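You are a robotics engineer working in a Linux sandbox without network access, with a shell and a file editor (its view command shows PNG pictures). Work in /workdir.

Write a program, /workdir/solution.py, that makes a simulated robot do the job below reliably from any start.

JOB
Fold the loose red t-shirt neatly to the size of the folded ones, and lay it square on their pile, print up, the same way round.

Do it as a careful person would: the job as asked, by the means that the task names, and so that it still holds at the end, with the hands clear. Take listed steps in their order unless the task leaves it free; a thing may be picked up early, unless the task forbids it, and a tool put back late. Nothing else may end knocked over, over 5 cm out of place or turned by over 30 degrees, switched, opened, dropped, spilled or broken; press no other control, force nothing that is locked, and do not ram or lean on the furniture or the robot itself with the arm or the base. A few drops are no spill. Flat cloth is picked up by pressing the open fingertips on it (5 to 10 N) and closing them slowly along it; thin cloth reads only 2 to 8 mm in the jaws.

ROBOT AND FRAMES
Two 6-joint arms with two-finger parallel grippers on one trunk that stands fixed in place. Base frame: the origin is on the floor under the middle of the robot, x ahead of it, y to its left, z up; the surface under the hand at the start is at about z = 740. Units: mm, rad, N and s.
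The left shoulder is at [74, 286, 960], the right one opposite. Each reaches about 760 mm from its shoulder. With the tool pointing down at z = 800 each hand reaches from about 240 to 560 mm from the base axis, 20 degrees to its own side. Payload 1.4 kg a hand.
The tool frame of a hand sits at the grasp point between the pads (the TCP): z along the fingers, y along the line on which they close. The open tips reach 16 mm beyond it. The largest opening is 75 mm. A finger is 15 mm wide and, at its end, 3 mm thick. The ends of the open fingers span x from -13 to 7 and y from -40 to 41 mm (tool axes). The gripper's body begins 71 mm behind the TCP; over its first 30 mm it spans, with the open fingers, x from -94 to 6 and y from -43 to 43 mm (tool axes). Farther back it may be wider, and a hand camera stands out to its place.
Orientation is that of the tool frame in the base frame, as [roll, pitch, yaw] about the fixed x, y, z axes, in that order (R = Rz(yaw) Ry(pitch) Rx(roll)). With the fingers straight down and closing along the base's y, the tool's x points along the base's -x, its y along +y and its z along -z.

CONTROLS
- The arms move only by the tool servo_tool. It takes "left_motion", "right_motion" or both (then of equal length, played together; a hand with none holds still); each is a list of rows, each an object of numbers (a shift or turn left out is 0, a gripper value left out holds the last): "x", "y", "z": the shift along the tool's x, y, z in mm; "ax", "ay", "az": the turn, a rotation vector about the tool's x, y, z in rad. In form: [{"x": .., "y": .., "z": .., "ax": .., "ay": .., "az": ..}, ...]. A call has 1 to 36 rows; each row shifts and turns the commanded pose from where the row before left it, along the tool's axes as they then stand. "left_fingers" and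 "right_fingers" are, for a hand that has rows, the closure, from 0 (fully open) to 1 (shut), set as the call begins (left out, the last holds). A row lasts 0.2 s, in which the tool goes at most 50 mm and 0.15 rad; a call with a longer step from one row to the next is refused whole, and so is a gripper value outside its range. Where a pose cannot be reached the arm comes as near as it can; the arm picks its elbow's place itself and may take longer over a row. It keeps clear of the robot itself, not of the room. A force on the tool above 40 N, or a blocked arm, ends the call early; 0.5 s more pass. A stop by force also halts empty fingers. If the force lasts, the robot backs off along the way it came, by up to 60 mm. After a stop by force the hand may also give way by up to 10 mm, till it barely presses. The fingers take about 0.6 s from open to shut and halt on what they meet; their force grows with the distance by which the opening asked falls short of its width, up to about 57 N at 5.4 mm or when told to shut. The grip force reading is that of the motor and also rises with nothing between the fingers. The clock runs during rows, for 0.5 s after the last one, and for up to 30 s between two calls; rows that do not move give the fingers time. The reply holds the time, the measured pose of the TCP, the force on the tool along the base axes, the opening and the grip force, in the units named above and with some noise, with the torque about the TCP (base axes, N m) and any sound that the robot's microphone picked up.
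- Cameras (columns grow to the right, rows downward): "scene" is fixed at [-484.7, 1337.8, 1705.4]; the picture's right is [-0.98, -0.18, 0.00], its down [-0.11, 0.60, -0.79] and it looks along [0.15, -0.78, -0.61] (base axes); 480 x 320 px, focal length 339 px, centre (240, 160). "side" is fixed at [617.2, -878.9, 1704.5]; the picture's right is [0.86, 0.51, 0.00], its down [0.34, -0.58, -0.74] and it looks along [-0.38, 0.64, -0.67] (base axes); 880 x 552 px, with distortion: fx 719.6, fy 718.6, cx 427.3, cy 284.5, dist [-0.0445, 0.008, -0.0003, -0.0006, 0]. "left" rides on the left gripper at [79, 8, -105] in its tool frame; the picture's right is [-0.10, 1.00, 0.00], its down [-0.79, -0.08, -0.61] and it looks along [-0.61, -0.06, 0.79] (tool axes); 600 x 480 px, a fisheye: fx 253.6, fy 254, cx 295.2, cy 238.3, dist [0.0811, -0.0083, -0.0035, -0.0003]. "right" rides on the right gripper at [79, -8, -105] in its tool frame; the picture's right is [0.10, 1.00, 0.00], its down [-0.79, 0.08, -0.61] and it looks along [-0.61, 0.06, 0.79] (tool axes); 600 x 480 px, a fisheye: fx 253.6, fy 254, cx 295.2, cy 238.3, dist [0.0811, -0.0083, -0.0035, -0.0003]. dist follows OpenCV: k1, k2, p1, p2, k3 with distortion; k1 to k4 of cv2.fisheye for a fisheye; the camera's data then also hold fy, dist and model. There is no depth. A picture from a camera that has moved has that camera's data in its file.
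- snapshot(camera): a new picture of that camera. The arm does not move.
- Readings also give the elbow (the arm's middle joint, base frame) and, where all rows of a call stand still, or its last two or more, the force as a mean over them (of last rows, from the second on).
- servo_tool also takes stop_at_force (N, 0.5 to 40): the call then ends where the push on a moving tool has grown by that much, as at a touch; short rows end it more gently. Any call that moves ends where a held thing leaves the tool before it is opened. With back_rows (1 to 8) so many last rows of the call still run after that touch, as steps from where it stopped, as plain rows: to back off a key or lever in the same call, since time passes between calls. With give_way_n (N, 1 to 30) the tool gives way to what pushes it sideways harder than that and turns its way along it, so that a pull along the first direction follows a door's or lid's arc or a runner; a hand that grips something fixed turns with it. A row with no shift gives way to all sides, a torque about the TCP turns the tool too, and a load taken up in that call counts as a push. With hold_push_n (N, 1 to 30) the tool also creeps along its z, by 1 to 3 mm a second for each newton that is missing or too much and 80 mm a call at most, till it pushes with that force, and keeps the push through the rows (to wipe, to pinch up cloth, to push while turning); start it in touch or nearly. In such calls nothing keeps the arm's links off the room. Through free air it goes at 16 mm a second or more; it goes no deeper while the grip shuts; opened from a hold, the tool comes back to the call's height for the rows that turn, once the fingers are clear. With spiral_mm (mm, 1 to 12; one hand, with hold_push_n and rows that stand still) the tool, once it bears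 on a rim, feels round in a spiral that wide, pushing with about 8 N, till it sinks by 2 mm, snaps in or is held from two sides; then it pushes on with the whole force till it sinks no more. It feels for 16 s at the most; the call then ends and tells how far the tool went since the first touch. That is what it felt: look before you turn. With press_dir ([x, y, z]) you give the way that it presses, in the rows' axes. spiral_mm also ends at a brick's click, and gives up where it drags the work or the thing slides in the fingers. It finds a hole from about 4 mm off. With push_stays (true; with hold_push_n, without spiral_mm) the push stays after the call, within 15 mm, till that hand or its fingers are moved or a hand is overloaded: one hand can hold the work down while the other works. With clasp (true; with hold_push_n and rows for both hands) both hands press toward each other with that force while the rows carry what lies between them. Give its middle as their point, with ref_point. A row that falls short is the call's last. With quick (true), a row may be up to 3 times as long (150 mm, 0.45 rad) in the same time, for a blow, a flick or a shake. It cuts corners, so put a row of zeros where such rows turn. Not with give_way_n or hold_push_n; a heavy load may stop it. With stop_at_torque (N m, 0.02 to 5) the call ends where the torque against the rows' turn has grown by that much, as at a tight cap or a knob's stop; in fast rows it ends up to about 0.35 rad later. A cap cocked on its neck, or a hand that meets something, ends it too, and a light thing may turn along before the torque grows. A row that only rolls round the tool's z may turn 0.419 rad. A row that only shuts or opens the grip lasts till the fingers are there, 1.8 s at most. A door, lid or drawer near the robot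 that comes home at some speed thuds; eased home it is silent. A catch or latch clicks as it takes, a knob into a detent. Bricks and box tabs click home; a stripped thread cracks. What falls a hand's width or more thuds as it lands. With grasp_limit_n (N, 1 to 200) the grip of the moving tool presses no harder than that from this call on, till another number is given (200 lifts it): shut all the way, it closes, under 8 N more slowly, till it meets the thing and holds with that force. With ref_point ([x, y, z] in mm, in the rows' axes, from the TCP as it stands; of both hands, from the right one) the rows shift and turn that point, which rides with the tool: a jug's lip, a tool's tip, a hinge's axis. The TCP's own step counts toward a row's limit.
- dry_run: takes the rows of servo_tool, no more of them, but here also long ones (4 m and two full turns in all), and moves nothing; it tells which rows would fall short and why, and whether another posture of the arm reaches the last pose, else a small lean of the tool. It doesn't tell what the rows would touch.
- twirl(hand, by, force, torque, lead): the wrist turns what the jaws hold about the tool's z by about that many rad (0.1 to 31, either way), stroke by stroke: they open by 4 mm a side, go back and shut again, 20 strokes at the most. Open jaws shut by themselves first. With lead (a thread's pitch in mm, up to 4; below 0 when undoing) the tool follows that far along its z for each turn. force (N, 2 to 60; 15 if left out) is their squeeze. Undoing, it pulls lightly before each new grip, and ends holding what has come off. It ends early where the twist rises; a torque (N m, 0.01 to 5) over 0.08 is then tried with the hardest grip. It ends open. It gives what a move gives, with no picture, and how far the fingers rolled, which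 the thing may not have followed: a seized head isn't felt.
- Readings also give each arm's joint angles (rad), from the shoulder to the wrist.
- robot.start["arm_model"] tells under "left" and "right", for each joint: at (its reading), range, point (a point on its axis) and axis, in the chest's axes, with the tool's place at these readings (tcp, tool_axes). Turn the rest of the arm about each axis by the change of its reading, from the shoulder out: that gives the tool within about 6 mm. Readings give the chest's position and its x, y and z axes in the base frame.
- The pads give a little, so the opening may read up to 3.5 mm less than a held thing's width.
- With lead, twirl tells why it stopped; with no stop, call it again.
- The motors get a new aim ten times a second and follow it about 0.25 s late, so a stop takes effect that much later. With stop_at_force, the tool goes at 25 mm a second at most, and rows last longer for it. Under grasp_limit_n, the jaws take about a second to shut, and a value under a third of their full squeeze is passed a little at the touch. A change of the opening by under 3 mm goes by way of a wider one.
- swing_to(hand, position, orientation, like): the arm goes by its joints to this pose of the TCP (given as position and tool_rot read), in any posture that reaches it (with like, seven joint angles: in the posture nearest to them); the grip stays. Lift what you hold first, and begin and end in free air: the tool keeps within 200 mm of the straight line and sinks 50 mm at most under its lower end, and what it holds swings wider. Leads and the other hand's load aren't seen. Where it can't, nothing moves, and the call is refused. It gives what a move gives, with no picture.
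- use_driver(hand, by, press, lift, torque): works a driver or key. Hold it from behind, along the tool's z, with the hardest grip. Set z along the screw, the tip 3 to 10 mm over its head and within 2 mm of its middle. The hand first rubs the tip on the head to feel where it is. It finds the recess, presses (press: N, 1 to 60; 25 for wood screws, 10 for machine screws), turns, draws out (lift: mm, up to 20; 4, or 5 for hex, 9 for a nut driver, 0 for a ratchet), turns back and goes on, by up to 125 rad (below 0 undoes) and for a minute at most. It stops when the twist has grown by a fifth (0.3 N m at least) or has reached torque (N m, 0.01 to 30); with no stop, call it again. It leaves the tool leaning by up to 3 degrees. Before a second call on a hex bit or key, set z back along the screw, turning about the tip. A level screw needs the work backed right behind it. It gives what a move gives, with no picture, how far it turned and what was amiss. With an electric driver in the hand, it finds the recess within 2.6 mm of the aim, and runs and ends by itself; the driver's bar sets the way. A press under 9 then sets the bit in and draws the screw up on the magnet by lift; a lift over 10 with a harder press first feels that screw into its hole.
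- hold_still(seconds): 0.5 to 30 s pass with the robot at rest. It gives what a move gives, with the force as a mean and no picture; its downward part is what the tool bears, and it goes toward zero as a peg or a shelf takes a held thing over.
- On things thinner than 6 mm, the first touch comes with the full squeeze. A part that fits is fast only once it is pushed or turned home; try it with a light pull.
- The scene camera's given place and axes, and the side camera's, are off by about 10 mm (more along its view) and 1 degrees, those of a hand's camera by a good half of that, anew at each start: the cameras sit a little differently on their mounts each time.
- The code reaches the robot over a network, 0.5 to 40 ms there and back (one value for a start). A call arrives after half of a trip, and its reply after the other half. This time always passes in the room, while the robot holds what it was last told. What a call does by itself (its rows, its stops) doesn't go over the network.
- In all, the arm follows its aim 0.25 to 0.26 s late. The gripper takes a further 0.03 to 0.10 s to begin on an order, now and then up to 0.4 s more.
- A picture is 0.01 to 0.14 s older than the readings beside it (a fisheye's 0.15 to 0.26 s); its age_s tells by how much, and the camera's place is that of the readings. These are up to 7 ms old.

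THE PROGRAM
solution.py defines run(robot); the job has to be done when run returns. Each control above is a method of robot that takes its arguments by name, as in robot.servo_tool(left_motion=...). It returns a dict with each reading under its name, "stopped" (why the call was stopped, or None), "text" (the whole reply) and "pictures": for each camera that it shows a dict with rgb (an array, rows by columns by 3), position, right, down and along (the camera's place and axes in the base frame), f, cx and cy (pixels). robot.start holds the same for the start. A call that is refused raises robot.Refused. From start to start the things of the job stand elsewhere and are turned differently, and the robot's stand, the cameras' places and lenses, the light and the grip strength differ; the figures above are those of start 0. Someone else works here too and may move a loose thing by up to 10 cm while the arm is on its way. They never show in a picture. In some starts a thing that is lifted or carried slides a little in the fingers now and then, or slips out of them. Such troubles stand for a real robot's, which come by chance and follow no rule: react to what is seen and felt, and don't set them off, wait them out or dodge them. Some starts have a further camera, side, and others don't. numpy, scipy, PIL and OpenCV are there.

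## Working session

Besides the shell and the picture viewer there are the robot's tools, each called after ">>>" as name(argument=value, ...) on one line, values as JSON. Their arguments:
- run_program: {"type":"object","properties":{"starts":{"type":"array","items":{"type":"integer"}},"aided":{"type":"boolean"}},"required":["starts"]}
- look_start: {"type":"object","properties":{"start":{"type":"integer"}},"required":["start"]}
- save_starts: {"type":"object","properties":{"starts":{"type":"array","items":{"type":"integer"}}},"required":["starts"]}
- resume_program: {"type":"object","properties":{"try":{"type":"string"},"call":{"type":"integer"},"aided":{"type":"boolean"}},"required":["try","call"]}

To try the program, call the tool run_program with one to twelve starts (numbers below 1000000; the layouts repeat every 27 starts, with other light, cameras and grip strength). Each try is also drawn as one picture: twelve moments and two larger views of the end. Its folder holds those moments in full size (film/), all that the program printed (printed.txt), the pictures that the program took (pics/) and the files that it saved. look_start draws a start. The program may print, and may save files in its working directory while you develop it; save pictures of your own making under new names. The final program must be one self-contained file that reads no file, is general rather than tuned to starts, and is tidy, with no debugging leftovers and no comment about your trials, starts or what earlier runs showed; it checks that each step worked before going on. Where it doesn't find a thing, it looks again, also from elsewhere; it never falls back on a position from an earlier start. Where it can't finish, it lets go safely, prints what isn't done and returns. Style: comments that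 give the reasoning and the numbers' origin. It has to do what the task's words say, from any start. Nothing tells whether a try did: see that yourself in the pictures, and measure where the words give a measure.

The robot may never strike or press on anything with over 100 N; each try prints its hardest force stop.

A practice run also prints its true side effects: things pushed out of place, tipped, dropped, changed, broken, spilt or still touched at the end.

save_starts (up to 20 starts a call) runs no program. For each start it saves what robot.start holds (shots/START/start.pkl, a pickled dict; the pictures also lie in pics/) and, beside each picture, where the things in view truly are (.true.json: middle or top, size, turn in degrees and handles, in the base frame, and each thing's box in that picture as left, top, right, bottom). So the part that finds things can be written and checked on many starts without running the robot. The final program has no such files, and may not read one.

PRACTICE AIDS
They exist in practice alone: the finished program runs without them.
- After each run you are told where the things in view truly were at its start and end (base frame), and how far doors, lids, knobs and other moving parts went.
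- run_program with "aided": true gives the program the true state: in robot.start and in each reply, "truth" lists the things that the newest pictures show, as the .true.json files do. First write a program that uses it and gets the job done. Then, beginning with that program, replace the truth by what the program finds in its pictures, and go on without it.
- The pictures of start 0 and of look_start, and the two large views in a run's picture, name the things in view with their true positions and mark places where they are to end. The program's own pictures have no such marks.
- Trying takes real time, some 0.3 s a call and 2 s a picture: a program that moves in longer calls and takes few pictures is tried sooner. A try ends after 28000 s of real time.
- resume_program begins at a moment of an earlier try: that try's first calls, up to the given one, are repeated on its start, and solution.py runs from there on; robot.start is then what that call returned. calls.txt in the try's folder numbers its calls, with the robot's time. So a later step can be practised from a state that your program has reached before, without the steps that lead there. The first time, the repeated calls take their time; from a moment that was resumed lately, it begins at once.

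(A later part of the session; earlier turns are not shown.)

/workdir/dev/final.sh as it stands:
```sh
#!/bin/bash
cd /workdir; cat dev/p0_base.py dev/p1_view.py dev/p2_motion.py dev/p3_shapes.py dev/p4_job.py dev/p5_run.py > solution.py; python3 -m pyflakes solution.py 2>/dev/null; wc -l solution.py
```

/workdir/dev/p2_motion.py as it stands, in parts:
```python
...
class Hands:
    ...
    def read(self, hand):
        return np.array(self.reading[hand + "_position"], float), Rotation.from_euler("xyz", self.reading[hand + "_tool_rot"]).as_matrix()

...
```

>>> run_program(starts=[133,25,108,109,96,100], aided=true)

```text
start 133: the program ran to its end; ended at 133 s after 105 calls; force stops 0; side effects: none; picture: runs/069_start133/film.png
truly, at the start (base frame, mm): red t-shirt middle [502.0, 81.0, 744.0], its own corners (two of the hem, then the upper outer ends) [[304.0, 266.0, 756.0], [475.0, -17.0, 750.0], [606.0, -166.0, 743.0], [569.0, 124.0, 749.0]], the middle of its top edge [696.0, 86.0, 742.0], 82% lying open; folded red t-shirt middle [441.0, -385.0, 771.0], turned -90.0 degrees; folded red t-shirt middle [451.0, -382.0, 750.0], turned -92.0 degrees; red tape gun middle [456.0, 485.0, 769.0], turned 0.0 degrees
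truly, at the end (base frame, mm): red t-shirt middle [564.0, -7.0, 747.0], its own corners (two of the hem, then the upper outer ends) [[529.0, 216.0, 758.0], [585.0, 218.0, 753.0], [496.0, -117.0, 745.0], [606.0, -123.0, 755.0]], the middle of its top edge [571.0, -205.0, 742.0], 51% lying open; folded red t-shirt middle [441.0, -385.0, 771.0], turned -90.0 degrees; folded red t-shirt middle [451.0, -382.0, 750.0], turned -92.0 degrees; red tape gun middle [456.0, 485.0, 769.0], turned 0.0 degrees
truly, parts that move: brown carton right bottom flap turns from 90 (shut) to 0 (open) degrees: -0 at the start, -0 to -0 on the way, -0 at the end; brown carton back bottom flap turns from 90 (shut) to 0 (open) degrees: 0 at the start, 0 to 0 on the way, 0 at the end; brown carton right wall turns from 90 (shut) to 0 (open) degrees: 2 at the start, 2 to 2 on the way, 2 at the end

start 25: the program ran to its end; ended at 138 s after 105 calls; force stops 0; side effects: none; picture: runs/069_start25/film.png
truly, at the start (base frame, mm): red t-shirt middle [502.0, 81.0, 744.0], its own corners (two of the hem, then the upper outer ends) [[304.0, 266.0, 756.0], [475.0, -17.0, 750.0], [606.0, -166.0, 743.0], [569.0, 124.0, 749.0]], the middle of its top edge [696.0, 86.0, 742.0], 82% lying open; red tape gun middle [456.0, 485.0, 769.0], turned 0.0 degrees; folded red t-shirt middle [441.0, -385.0, 771.0], turned -90.0 degrees; folded red t-shirt middle [451.0, -382.0, 750.0], turned -92.0 degrees
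truly, at the end (base frame, mm): red t-shirt middle [571.0, -8.0, 747.0], its own corners (two of the hem, then the upper outer ends) [[548.0, 221.0, 752.0], [598.0, 215.0, 756.0], [504.0, -126.0, 746.0], [617.0, -115.0, 756.0]], the middle of its top edge [568.0, -204.0, 742.0], 51% lying open; folded red t-shirt middle [441.0, -385.0, 771.0], turned -90.0 degrees; folded red t-shirt middle [451.0, -382.0, 750.0], turned -92.0 degrees; red tape gun middle [456.0, 485.0, 769.0], turned 0.0 degrees
truly, parts that move: brown carton right bottom flap turns from 90 (shut) to 0 (open) degrees: -0 at the start, -0 to -0 on the way, -0 at the end; brown carton back bottom flap turns from 90 (shut) to 0 (open) degrees: 0 at the start, 0 to 0 on the way, 0 at the end; brown carton right wall turns from 90 (shut) to 0 (open) degrees: 2 at the start, 2 to 2 on the way, 2 at the end

start 108: the program ran to its end; ended at 160 s after 124 calls; force stops 0; side effects: none; picture: runs/069_start108/film.png
truly, at the start (base frame, mm): red t-shirt middle [416.0, -30.0, 744.0], its own corners (two of the hem, then the upper outer ends) [[177.0, 99.0, 756.0], [415.0, -132.0, 749.0], [579.0, -242.0, 743.0], [469.0, 28.0, 748.0]], the middle of its top edge [601.0, 24.0, 742.0], 82% lying open; folded red t-shirt middle [400.0, -462.0, 771.0], turned -73.0 degrees; red tape gun middle [356.0, 385.0, 769.0], turned 0.0 degrees; folded red t-shirt middle [409.0, -451.0, 750.0], turned -75.0 degrees
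truly, at the end (base frame, mm): red t-shirt middle [527.0, -12.0, 747.0], its own corners (two of the hem, then the upper outer ends) [[514.0, 211.0, 751.0], [566.0, 209.0, 757.0], [465.0, -124.0, 746.0], [570.0, -124.0, 756.0]], the middle of its top edge [525.0, -208.0, 742.0], 53% lying open; red tape gun middle [356.0, 385.0, 769.0], turned 0.0 degrees; folded red t-shirt middle [400.0, -462.0, 771.0], turned -73.0 degrees; folded red t-shirt middle [409.0, -451.0, 750.0], turned -75.0 degrees
truly, parts that move: brown carton right wall turns from 90 (shut) to 0 (open) degrees: 2 at the start, 2 to 2 on the way, 2 at the end; brown carton right bottom flap turns from 90 (shut) to 0 (open) degrees: -0 at the start, -0 to -0 on the way, -0 at the end; brown carton right top flap turns from 90 (shut) to 0 (open) degrees: -0 at the start, -0 to -0 on the way, -0 at the end; brown carton back wall turns from 90 (shut) to 0 (open) degrees: 178 at the start, 178 to 178 on the way, 178 at the end; brown carton back bottom flap turns from 90 (shut) to 0 (open) degrees: 0 at the start, 0 to 0 on the way, 0 at the end; brown carton back top flap turns from 90 (shut) to 0 (open) degrees: 0 at the start, 0 to 0 on the way, 0 at the end

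start 109: the program ran to its end; ended at 144 s after 114 calls; force stops 0; side effects: none; picture: runs/069_start109/film.png
truly, at the start (base frame, mm): red t-shirt middle [479.0, 29.0, 744.0], its own corners (two of the hem, then the upper outer ends) [[270.0, 201.0, 756.0], [459.0, -70.0, 750.0], [599.0, -211.0, 743.0], [543.0, 76.0, 749.0]], the middle of its top edge [672.0, 46.0, 742.0], 82% lying open; folded red t-shirt middle [442.0, -420.0, 771.0], turned -97.0 degrees; folded red t-shirt middle [452.0, -423.0, 750.0], turned -100.0 degrees; red tape gun middle [406.0, 435.0, 769.0], turned 0.0 degrees
truly, at the end (base frame, mm): red t-shirt middle [523.0, -12.0, 747.0], its own corners (two of the hem, then the upper outer ends) [[486.0, 214.0, 754.0], [554.0, 214.0, 759.0], [467.0, -130.0, 745.0], [561.0, -121.0, 757.0]], the middle of its top edge [530.0, -208.0, 742.0], 54% lying open; folded red t-shirt middle [442.0, -420.0, 771.0], turned -97.0 degrees; red tape gun middle [406.0, 435.0, 769.0], turned 0.0 degrees; folded red t-shirt middle [452.0, -423.0, 750.0], turned -100.0 degrees
truly, parts that move: brown carton back bottom flap turns from 90 (shut) to 0 (open) degrees: 0 at the start, 0 to 0 on the way, 0 at the end; brown carton back wall turns from 90 (shut) to 0 (open) degrees: 178 at the start, 178 to 178 on the way, 178 at the end; brown carton right top flap turns from 90 (shut) to 0 (open) degrees: -0 at the start, -0 to -0 on the way, -0 at the end; brown carton back top flap turns from 90 (shut) to 0 (open) degrees: 0 at the start, 0 to 0 on the way, 0 at the end; brown carton right bottom flap turns from 90 (shut) to 0 (open) degrees: -0 at the start, -0 to -0 on the way, -0 at the end; brown carton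 right wall turns from 90 (shut) to 0 (open) degrees: 2 at the start, 2 to 2 on the way, 2 at the end

start 96: the program ran to its end; ended at 134 s after 109 calls; force stops 0; side effects: none; picture: runs/069_start96/film.png
truly, at the start (base frame, mm): red t-shirt middle [438.0, 30.0, 744.0], its own corners (two of the hem, then the upper outer ends) [[222.0, 193.0, 756.0], [421.0, -70.0, 749.0], [567.0, -205.0, 743.0], [500.0, 79.0, 749.0]], the middle of its top edge [630.0, 55.0, 742.0], 82% lying open; folded red t-shirt middle [362.0, -412.0, 771.0], turned -84.0 degrees; red tape gun middle [406.0, 435.0, 769.0], turned 0.0 degrees; folded red t-shirt middle [374.0, -404.0, 750.0], turned -86.0 degrees
truly, at the end (base frame, mm): red t-shirt middle [526.0, -12.0, 746.0], its own corners (two of the hem, then the upper outer ends) [[488.0, 215.0, 754.0], [554.0, 200.0, 756.0], [466.0, -129.0, 747.0], [579.0, -121.0, 755.0]], the middle of its top edge [529.0, -209.0, 742.0], 53% lying open; folded red t-shirt middle [362.0, -412.0, 771.0], turned -84.0 degrees; folded red t-shirt middle [374.0, -404.0, 750.0], turned -86.0 degrees; red tape gun middle [406.0, 435.0, 769.0], turned 0.0 degrees
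truly, parts that move: brown carton back bottom flap turns from 90 (shut) to 0 (open) degrees: 0 at the start, 0 to 0 on the way, 0 at the end; brown carton back wall turns from 90 (shut) to 0 (open) degrees: 178 at the start, 178 to 178 on the way, 178 at the end; brown carton right top flap turns from 90 (shut) to 0 (open) degrees: -0 at the start, -0 to -0 on the way, -0 at the end; brown carton back top flap turns from 90 (shut) to 0 (open) degrees: 0 at the start, 0 to 0 on the way, 0 at the end; brown carton right bottom flap turns from 90 (shut) to 0 (open) degrees: -0 at the start, -0 to -0 on the way, -0 at the end; brown carton right wall turns from 90 (shut) to 0 (open) degrees: 2 at the start, 2 to 2 on the way, 2 at the end

start 100: the program ran to its end; ended at 130 s after 106 calls; force stops 0; side effects: none; picture: runs/069_start100/film.png
truly, at the start (base frame, mm): red t-shirt middle [475.0, 102.0, 744.0], its own corners (two of the hem, then the upper outer ends) [[345.0, 340.0, 756.0], [419.0, 18.0, 749.0], [497.0, -165.0, 743.0], [552.0, 122.0, 749.0]], the middle of its top edge [661.0, 46.0, 742.0], 82% lying open; red tape gun middle [406.0, 485.0, 769.0], turned 0.0 degrees; folded red t-shirt middle [467.0, -352.0, 771.0], turned -101.0 degrees; folded red t-shirt middle [477.0, -354.0, 750.0], turned -103.0 degrees
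truly, at the end (base frame, mm): red t-shirt middle [526.0, 5.0, 746.0], its own corners (two of the hem, then the upper outer ends) [[493.0, 233.0, 752.0], [561.0, 227.0, 757.0], [465.0, -115.0, 745.0], [565.0, -104.0, 757.0]], the middle of its top edge [529.0, -191.0, 742.0], 54% lying open; folded red t-shirt middle [467.0, -352.0, 771.0], turned -101.0 degrees; folded red t-shirt middle [477.0, -354.0, 750.0], turned -103.0 degrees; red tape gun middle [406.0, 485.0, 769.0], turned 0.0 degrees
truly, parts that move: brown carton right bottom flap turns from 90 (shut) to 0 (open) degrees: -0 at the start, -0 to -0 on the way, -0 at the end; brown carton right wall turns from 90 (shut) to 0 (open) degrees: 2 at the start, 2 to 2 on the way, 2 at the end; brown carton back top flap turns from 90 (shut) to 0 (open) degrees: 0 at the start, 0 to 0 on the way, 0 at the end; brown carton back wall turns from 90 (shut) to 0 (open) degrees: 178 at the start, 178 to 178 on the way, 178 at the end
```

```bash
cd /workdir; bash dev/final.sh; for r in runs/069_*; do echo $r; grep "TROUBLE\|FAILED\|Error\|open_hem\|see_hem\|let_go\|off_centre" $r/trace.txt | cut -c1-200; done
```

```text
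1323 solution.py
runs/069_start100
  -- open_hem after call 61
 62 t= 70.5 r= 276 open_hem | r n4 [ 514 -157   29] off[-3  3  2] F[-4 -1  1] g3.6 
 63 t= 72.9 r= 305 open_hem.touch.touch.travel | l n9 [441 -37  38] off[ 11 -10  21] F[-2  2  1] g30.5 
 64 t= 74.2 r= 318 open_hem.touch.touch.settle | l n4 [428 -26   5] off[ 9 -9  8] F[ 3 -2  1] g30.5 
 65 t= 75.2 r= 326 open_hem.touch.touch.settle | l n2 [427 -24   7] off[ 6 -7  3] F[ 1  0 -1] g30.5 
 66 t= 75.9 r= 332 open_hem.touch.touch.settle | l n1 [427 -24  13] off[ 3 -5  3] F[0 0 0] g30.5 
 67 t= 78.0 r= 351 open_hem.touch.touch.stay.stay | l n8 [432 -29   6] off[  9 -10  -4] F[-1  0  0] g30.5 
 68 t= 79.9 r= 373 open_hem.wipe.wipe | l n7 [373  36   4] off[ 35 -40  -7] F[ 6 -6  6] g30.5 
 69 t= 82.3 r= 407 open_hem.wipe.wipe | l n9 [232 193   1] off[  8 -13 -10] F[ 2 -1  0] g30.5 
 70 t= 83.2 r= 413 open_hem.lift_off | l n2 [231 195  39] off[  7 -12   8] F[ 1 -1 -1] g30.5 
 71 t= 85.0 r= 427 open_hem.see_hem.see_hem | l n6 [399 121 231] off[1 0 1] F[-3  2 -2] g30.5 | r n6 [ 512 -160    7] off[-4 -1 -5] F[2 0 0] g3.4 
    fit_shirt@see_hem  [ 623. -102.] -51.9 507.0
    {'level': 12.0, 'shirt': ([544.0, -193.0], -92.3), 'strip': ([529.0, 19.0], -90.8), 'flap': 106.0, 'off_centre': 0.6, 'pile': ([462.0, -351.0], -10.2), 'size': [216.4, 182.6], 'free': [-245.1, 439
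runs/069_start108
  -- open_hem after call 62
 63 t= 72.8 r= 292 open_hem | r n4 [ 515 -178   30] off[-3  1  2] F[-5  0  1] g3.6 
 64 t= 75.4 r= 323 open_hem.touch.touch.travel | l n10 [439 -55  27] off[ 5  4 10] F[-1  1  0] g30.3 
 65 t= 76.3 r= 333 open_hem.touch.touch.settle | l n2 [439 -60  18] off[ 8  2 12] F[ 1 -3  0] g30.3 
 66 t= 77.1 r= 342 open_hem.touch.touch.settle | l n1 [435 -58   8] off[8 3 5] F[ 4 -4  2] g30.3 
 67 t= 78.0 r= 352 open_hem.touch.touch.settle | l n1 [432 -56  10] off[6 5 2] F[-2  3  0] g30.3 
 68 t= 80.1 r= 370 open_hem.touch.touch.stay.stay | l n8 [436 -61   7] off[ 9  1 -1] F[-3  2  2] g30.3 
    TROUBLE injected
 69 t= 80.8 r= 376 let_go.stay.stay | l n1 [436 -61   7] off[ 9  1 -1] F[-1  2  2] g30.3 
 70 t= 82.2 r= 393 let_go | l n4 [439   5 113] off[ 12  -4 -17] F[ 2 -1  0] g30.3 
 71 t= 83.5 r= 407 see_hem.see_hem | l n4 [399  91 216] off[ 11  -5 -13] F[ 1 -1  1] g30.3 | r n4 [ 513 -181    5] off[-4 -2 -7] F[2 1 1] g3.4 
    fit_shirt@see_hem  [ 732. -132.] -34.3 405.0
  -- open_hem after call 72
 73 t= 85.3 r= 427 open_hem | r n4 [ 515 -179   31] off[-3  0  3] F[-3  0  0] g3.4 
 74 t= 87.4 r= 451 open_hem.touch.touch.travel | l n7 [465 -61  19] off[13 -2  2] F[ 2 -1  0] g30.3 
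 75 t= 88.3 r= 462 open_hem.touch.touch.settle | l n2 [459 -59   8] off[18 -2 -5] F[ 4 -1  3] g30.3 
 76 t= 89.3 r= 472 open_hem.touch.touch.settle | l n2 [452 -59   9] off[17 -2 -9] F[ 3 -2  1] g30.3 
 77 t= 90.0 r= 483 open_hem.touch.touch.settle | l n1 [450 -58   9] off[ 15  -1 -13] F[ 1 -2  0] g30.3 
 78 t= 92.1 r= 507 open_hem.touch.touch.stay.stay | l n8 [451 -60   8] off[ 16  -4 -15] F[-2  2  2] g30.3 
 79 t= 94.1 r= 533 open_hem.wipe.wipe | l n7 [361  27   5] off[ 24 -16 -18] F[0 0 4] g30.3 
 80 t= 96.3 r= 559 open_hem.wipe.wipe | l n8 [239 149   4] off[ 13  -8 -18] F[ 0 -1 -2] g30.3 
 81 t= 97.2 r= 567 open_hem.lift_off | l n2 [236 152  42] off[11 -5  7] F[ 0 -1  0] g30.3 
 82 t= 99.0 r= 584 open_hem.see_hem.see_hem | l n6 [391  95 232] off[ 3 -1  2] F[-3  2 -1] g30.3 | r n6 [ 513 -180    8] off[-5 -1 -4] F[2 0 1] g3.4 
    fit_shirt@see_hem  [ 625. -114.] -46.5 456.0
 84 t=100.8 r= 604 open_hem | r n4 [ 514 -178   31] off[-4  1  4] F[-3  0  0] g3.4 
 85 t=102.6 r= 615 open_hem.touch.touch.travel | l n6 [342  22  24] off[ 6 -3  7] F[1 0 1] g30.3 
 86 t=103.5 r= 621 open_hem.touch.touch.settle | l n2 [338  24  15] off[ 8 -3  7] F[0 0 1] g30.3 
 87 t=105.6 r= 635 open_hem.touch.touch.stay.stay | l n8 [337  24   4] off[ 7 -3 -4] F[-1  0  3] g30.3 
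 88 t=107.0 r= 647 open_hem.wipe.wipe | l n4 [297  61   5] off[ 21 -17  -3] F[-1  1  1] g30.3 
 89 t=108.5 r= 660 open_hem.wipe.wipe | l n5 [215 140   3] off[ 9 -5 -5] F[2 0 0] g30.3 
 90 t=109.4 r= 666 open_hem.lift_off | l n2 [211 144  41] off[ 5 -2  8] F[-1  0 -1] g30.3 
 91 t=111.4 r= 684 open_hem.see_hem.see_hem | l n6 [362  77 234] off[ 1 -4  4] F[-2  2 -1] g30.3 | r n6 [ 512 -180    8] off[-5 -1 -4] F[0 1 0] g3.4 
    fit_shirt@see_hem  [ 627. -112.] -44.1 504.0
    {'level': 12.0, 'shirt': ([545.0, -208.0], -91.8), 'strip': ([533.0, 1.0], -91.8), 'flap': 104.6, 'off_centre': 2.3, 'pile': ([397.0, -467.0], 17.4), 'size': [216.7, 182.4], 'free': [-347.0, 329.3
runs/069_start109
  -- open_hem after call 61
 62 t= 73.1 r= 277 open_hem | r n4 [ 519 -182   30] off[-3  1  2] F[2 0 0] g3.4 
 63 t= 75.5 r= 304 open_hem.touch.touch.travel | l n9 [438 -54  33] off[ 5 -2 16] F[0 0 1] g30.0 
 64 t= 76.7 r= 316 open_hem.touch.touch.settle | l n3 [435 -52  12] off[ 6 -2 12] F[-1  1  0] g30.0 
 65 t= 78.8 r= 337 open_hem.touch.touch.stay.stay | l n8 [437 -54   6] off[ 8 -4  6] F[-2  2  3] g30.0 
 66 t= 80.8 r= 363 open_hem.wipe.wipe | l n7 [361  25   5] off[ 21 -20   4] F[ 2 -3  4] g30.0 
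    TROUBLE injected
 67 t= 81.8 r= 370 open_hem.lift_off | l n2 [342  45  26] off[ 4 -2 -8] F[ 1  0 -2] g30.0 
    TROUBLE injected
 68 t= 82.5 r= 375 let_go.stay.stay | l n1 [342  45  26] off[ 0 -1 -3] F[ 0  0 -1] g30.0 
 69 t= 83.7 r= 385 let_go | l n3 [348 109 133] off[ 6 -6  3] F[1 0 0] g30.0 
 70 t= 85.1 r= 400 see_hem.see_hem | l n4 [404  94 227] off[ 3 -3 -2] F[-1  2 -1] g30.0 | r n4 [ 518 -183    7] off[-5 -1 -5] F[3 1 0] g3.4 
    fit_shirt@see_hem  [ 697. -145.] -43.3 423.0
  -- open_hem after call 71
 72 t= 87.0 r= 416 open_hem | r n4 [ 517 -183   29] off[-5  0  1] F[-4  0  0] g3.4 
 73 t= 88.8 r= 429 open_hem.touch.touch.travel | l n6 [388 -25  32] off[ 8 -2 15] F[ 0  1 -1] g30.0 
 74 t= 89.9 r= 439 open_hem.touch.touch.settle | l n3 [380 -23  15] off[ 8 -2 14] F[1 0 1] g30.0 
 75 t= 92.1 r= 461 open_hem.touch.touch.stay.stay | l n8 [380 -23   5] off[ 8 -3  4] F[0 1 4] g30.0 
 76 t= 93.7 r= 480 open_hem.wipe.wipe | l n5 [334  42   4] off[ 19 -21   3] F[ 0 -1  4] g30.0 
 77 t= 95.6 r= 506 open_hem.wipe.wipe | l n7 [249 158   4] off[ 4 -8  3] F[ 1 -1  0] g30.0 
 78 t= 96.6 r= 516 open_hem.lift_off | l n2 [248 160  41] off[ 3 -7  8] F[ 0 -1  0] g30.0 
 79 t= 98.3 r= 534 open_hem.see_hem.see_hem | l n6 [404  95 233] off[ 3 -1  3] F[-2  1 -1] g30.0 | r n6 [ 517 -183    7] off[-5  0 -5] F[ 3  1 -1] g3.4 
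    fit_shirt@see_hem  [ 600. -172.] -60.7 306.0
    {'level': 12.0, 'shirt': ([545.0, -212.0], -91.6), 'strip': ([525.0, -0.0], -90.1), 'flap': 106.6, 'off_centre': 3.7, 'pile': ([439.0, -421.0], -6.8), 'size': [216.7, 181.8], 'free': [-321.0, 383.
runs/069_start133
  -- open_hem after call 62
 63 t= 74.5 r= 295 open_hem | r n4 [ 563 -179   26] off[-6  2 -2] F[-1  0  0] g3.4 
 64 t= 77.2 r= 322 open_hem.touch.touch.travel | l n10 [493 -60  39] off[11 -8 22] F[ 1 -1 -1] g30.2 
 65 t= 78.5 r= 334 open_hem.touch.touch.settle | l n4 [483 -52   9] off[10 -8 14] F[ 3 -2  2] g30.2 
 66 t= 79.4 r= 342 open_hem.touch.touch.settle | l n1 [482 -51  10] off[10 -7 11] F[ 3 -2  0] g30.2 
 67 t= 81.5 r= 364 open_hem.touch.touch.stay.stay | l n8 [486 -54   8] off[ 14 -10   9] F[-2  2  3] g30.2 
 68 t= 83.5 r= 385 open_hem.wipe.wipe | l n7 [401  37   5] off[ 19 -18   5] F[-2  1  2] g30.2 
 69 t= 85.4 r= 408 open_hem.wipe.wipe | l n7 [316 137   4] off[ 23 -24   4] F[ 4 -3  3] g30.1 
 70 t= 86.4 r= 415 open_hem.lift_off | l n2 [305 145  39] off[ 13 -17   5] F[ 1  0 -1] g30.2 
 71 t= 88.1 r= 429 open_hem.see_hem.see_hem | l n6 [451 103 232] off[-1  3  2] F[1 1 1] g30.2 | r n6 [ 564 -181   12] off[-5  0  0] F[-4 -1  0] g3.4 
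    fit_shirt@see_hem  [ 668. -139.] -54.3 471.0
    {'level': 12.0, 'shirt': ([598.0, -208.0], -90.0), 'strip': ([565.0, 3.0], -89.0), 'flap': 108.8, 'off_centre': 2.8, 'pile': ([438.0, -387.0], 0.6), 'size': [213.1, 180.7], 'free': [-291.0, 427.0]
runs/069_start25
  -- open_hem after call 63
 64 t= 75.0 r= 280 open_hem | r n4 [ 564 -178   30] off[-3  3  2] F[2 2 0] g3.4 
 65 t= 77.8 r= 311 open_hem.touch.touch.travel | l n10 [493 -57  31] off[ 6 -4 14] F[ 2 -1  0] g29.6 
 66 t= 78.9 r= 321 open_hem.touch.touch.settle | l n3 [488 -53   9] off[ 5 -3  7] F[ 4 -2  2] g29.6 
 67 t= 79.6 r= 327 open_hem.touch.touch.settle | l n1 [488 -53  10] off[ 5 -3  4] F[ 1  0 -1] g29.6 
 68 t= 81.8 r= 347 open_hem.touch.touch.stay.stay | l n8 [496 -61   8] off[ 13 -10   2] F[-3  1  2] g29.6 
 69 t= 83.7 r= 369 open_hem.wipe.wipe | l n7 [414  29   4] off[ 25 -27  -2] F[ 5 -4  5] g29.6 
 70 t= 85.9 r= 396 open_hem.wipe.wipe | l n8 [310 153   4] off[ 18 -19  -3] F[ 3 -3  2] g29.6 
 71 t= 86.8 r= 405 open_hem.lift_off | l n2 [303 158  40] off[ 11 -14   6] F[ 1  0 -1] g29.6 
 72 t= 88.6 r= 418 open_hem.see_hem.see_hem | l n6 [456 104 235] off[0 2 5] F[-3  1 -1] g29.6 | r n6 [ 562 -181   11] off[-5  0 -1] F[-2  0  0] g3.4 
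    fit_shirt@see_hem  [ 678. -135.] -53.7 498.0
    {'level': 12.0, 'shirt': ([589.0, -208.0], -93.3), 'strip': ([574.0, 3.0], -90.8), 'flap': 110.4, 'off_centre': 3.6, 'pile': ([438.0, -388.0], 0.7), 'size': [213.2, 180.0], 'free': [-297.0, 429.0]
runs/069_start96
  -- open_hem after call 63
 64 t= 73.3 r= 308 open_hem | r n4 [ 517 -179   28] off[-5  2  0] F[-3  0  0] g3.5 
 65 t= 75.8 r= 331 open_hem.touch.touch.travel | l n9 [439 -50  33] off[ 9 -1 16] F[0 0 0] g29.9 
 66 t= 76.9 r= 341 open_hem.touch.touch.settle | l n3 [431 -48   9] off[9 0 8] F[ 4 -3  0] g29.9 
 67 t= 77.7 r= 348 open_hem.touch.touch.settle | l n1 [431 -50   9] off[ 9 -1  4] F[-1  0  0] g29.9 
 68 t= 78.4 r= 355 open_hem.touch.touch.settle | l n1 [430 -50  13] off[ 9 -2  4] F[ 2 -2  0] g29.9 
 69 t= 80.5 r= 370 open_hem.touch.touch.stay.stay | l n8 [434 -55   6] off[12 -6 -3] F[-1  2  1] g29.9 
 70 t= 82.5 r= 392 open_hem.wipe.wipe | l n7 [354  33   5] off[ 20 -18  -5] F[ 1 -1  1] g29.9 
 71 t= 84.6 r= 416 open_hem.wipe.wipe | l n8 [254 143   3] off[ 13 -14  -7] F[ 2 -2  2] g29.9 
 72 t= 85.6 r= 422 open_hem.lift_off | l n2 [249 148  39] off[  9 -10   6] F[-1  0 -1] g29.9 
 73 t= 87.3 r= 438 open_hem.see_hem.see_hem | l n6 [404  97 235] off[ 3 -2  5] F[-2  1  0] g29.9 | r n6 [ 515 -181    6] off[-6  0 -6] F[2 0 0] g3.5 
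    fit_shirt@see_hem  [ 623. -126.] -52.0 510.0
    {'level': 12.0, 'shirt': ([544.0, -215.0], -91.9), 'strip': ([527.0, 1.0], -89.9), 'flap': 106.5, 'off_centre': 3.0, 'pile': ([358.0, -417.0], 6.5), 'size': [215.5, 181.7], 'free': [-311.3, 383.0]
```

```bash
cd /workdir && wc -l solution.py && python3 -c "import ast;ast.parse(open('solution.py').read())" && cp solution.py dev/old/solution_070.py && ls runs | tail -5
```

```text
1323 solution.py
069_start108
069_start109
069_start133
069_start25
069_start96
```

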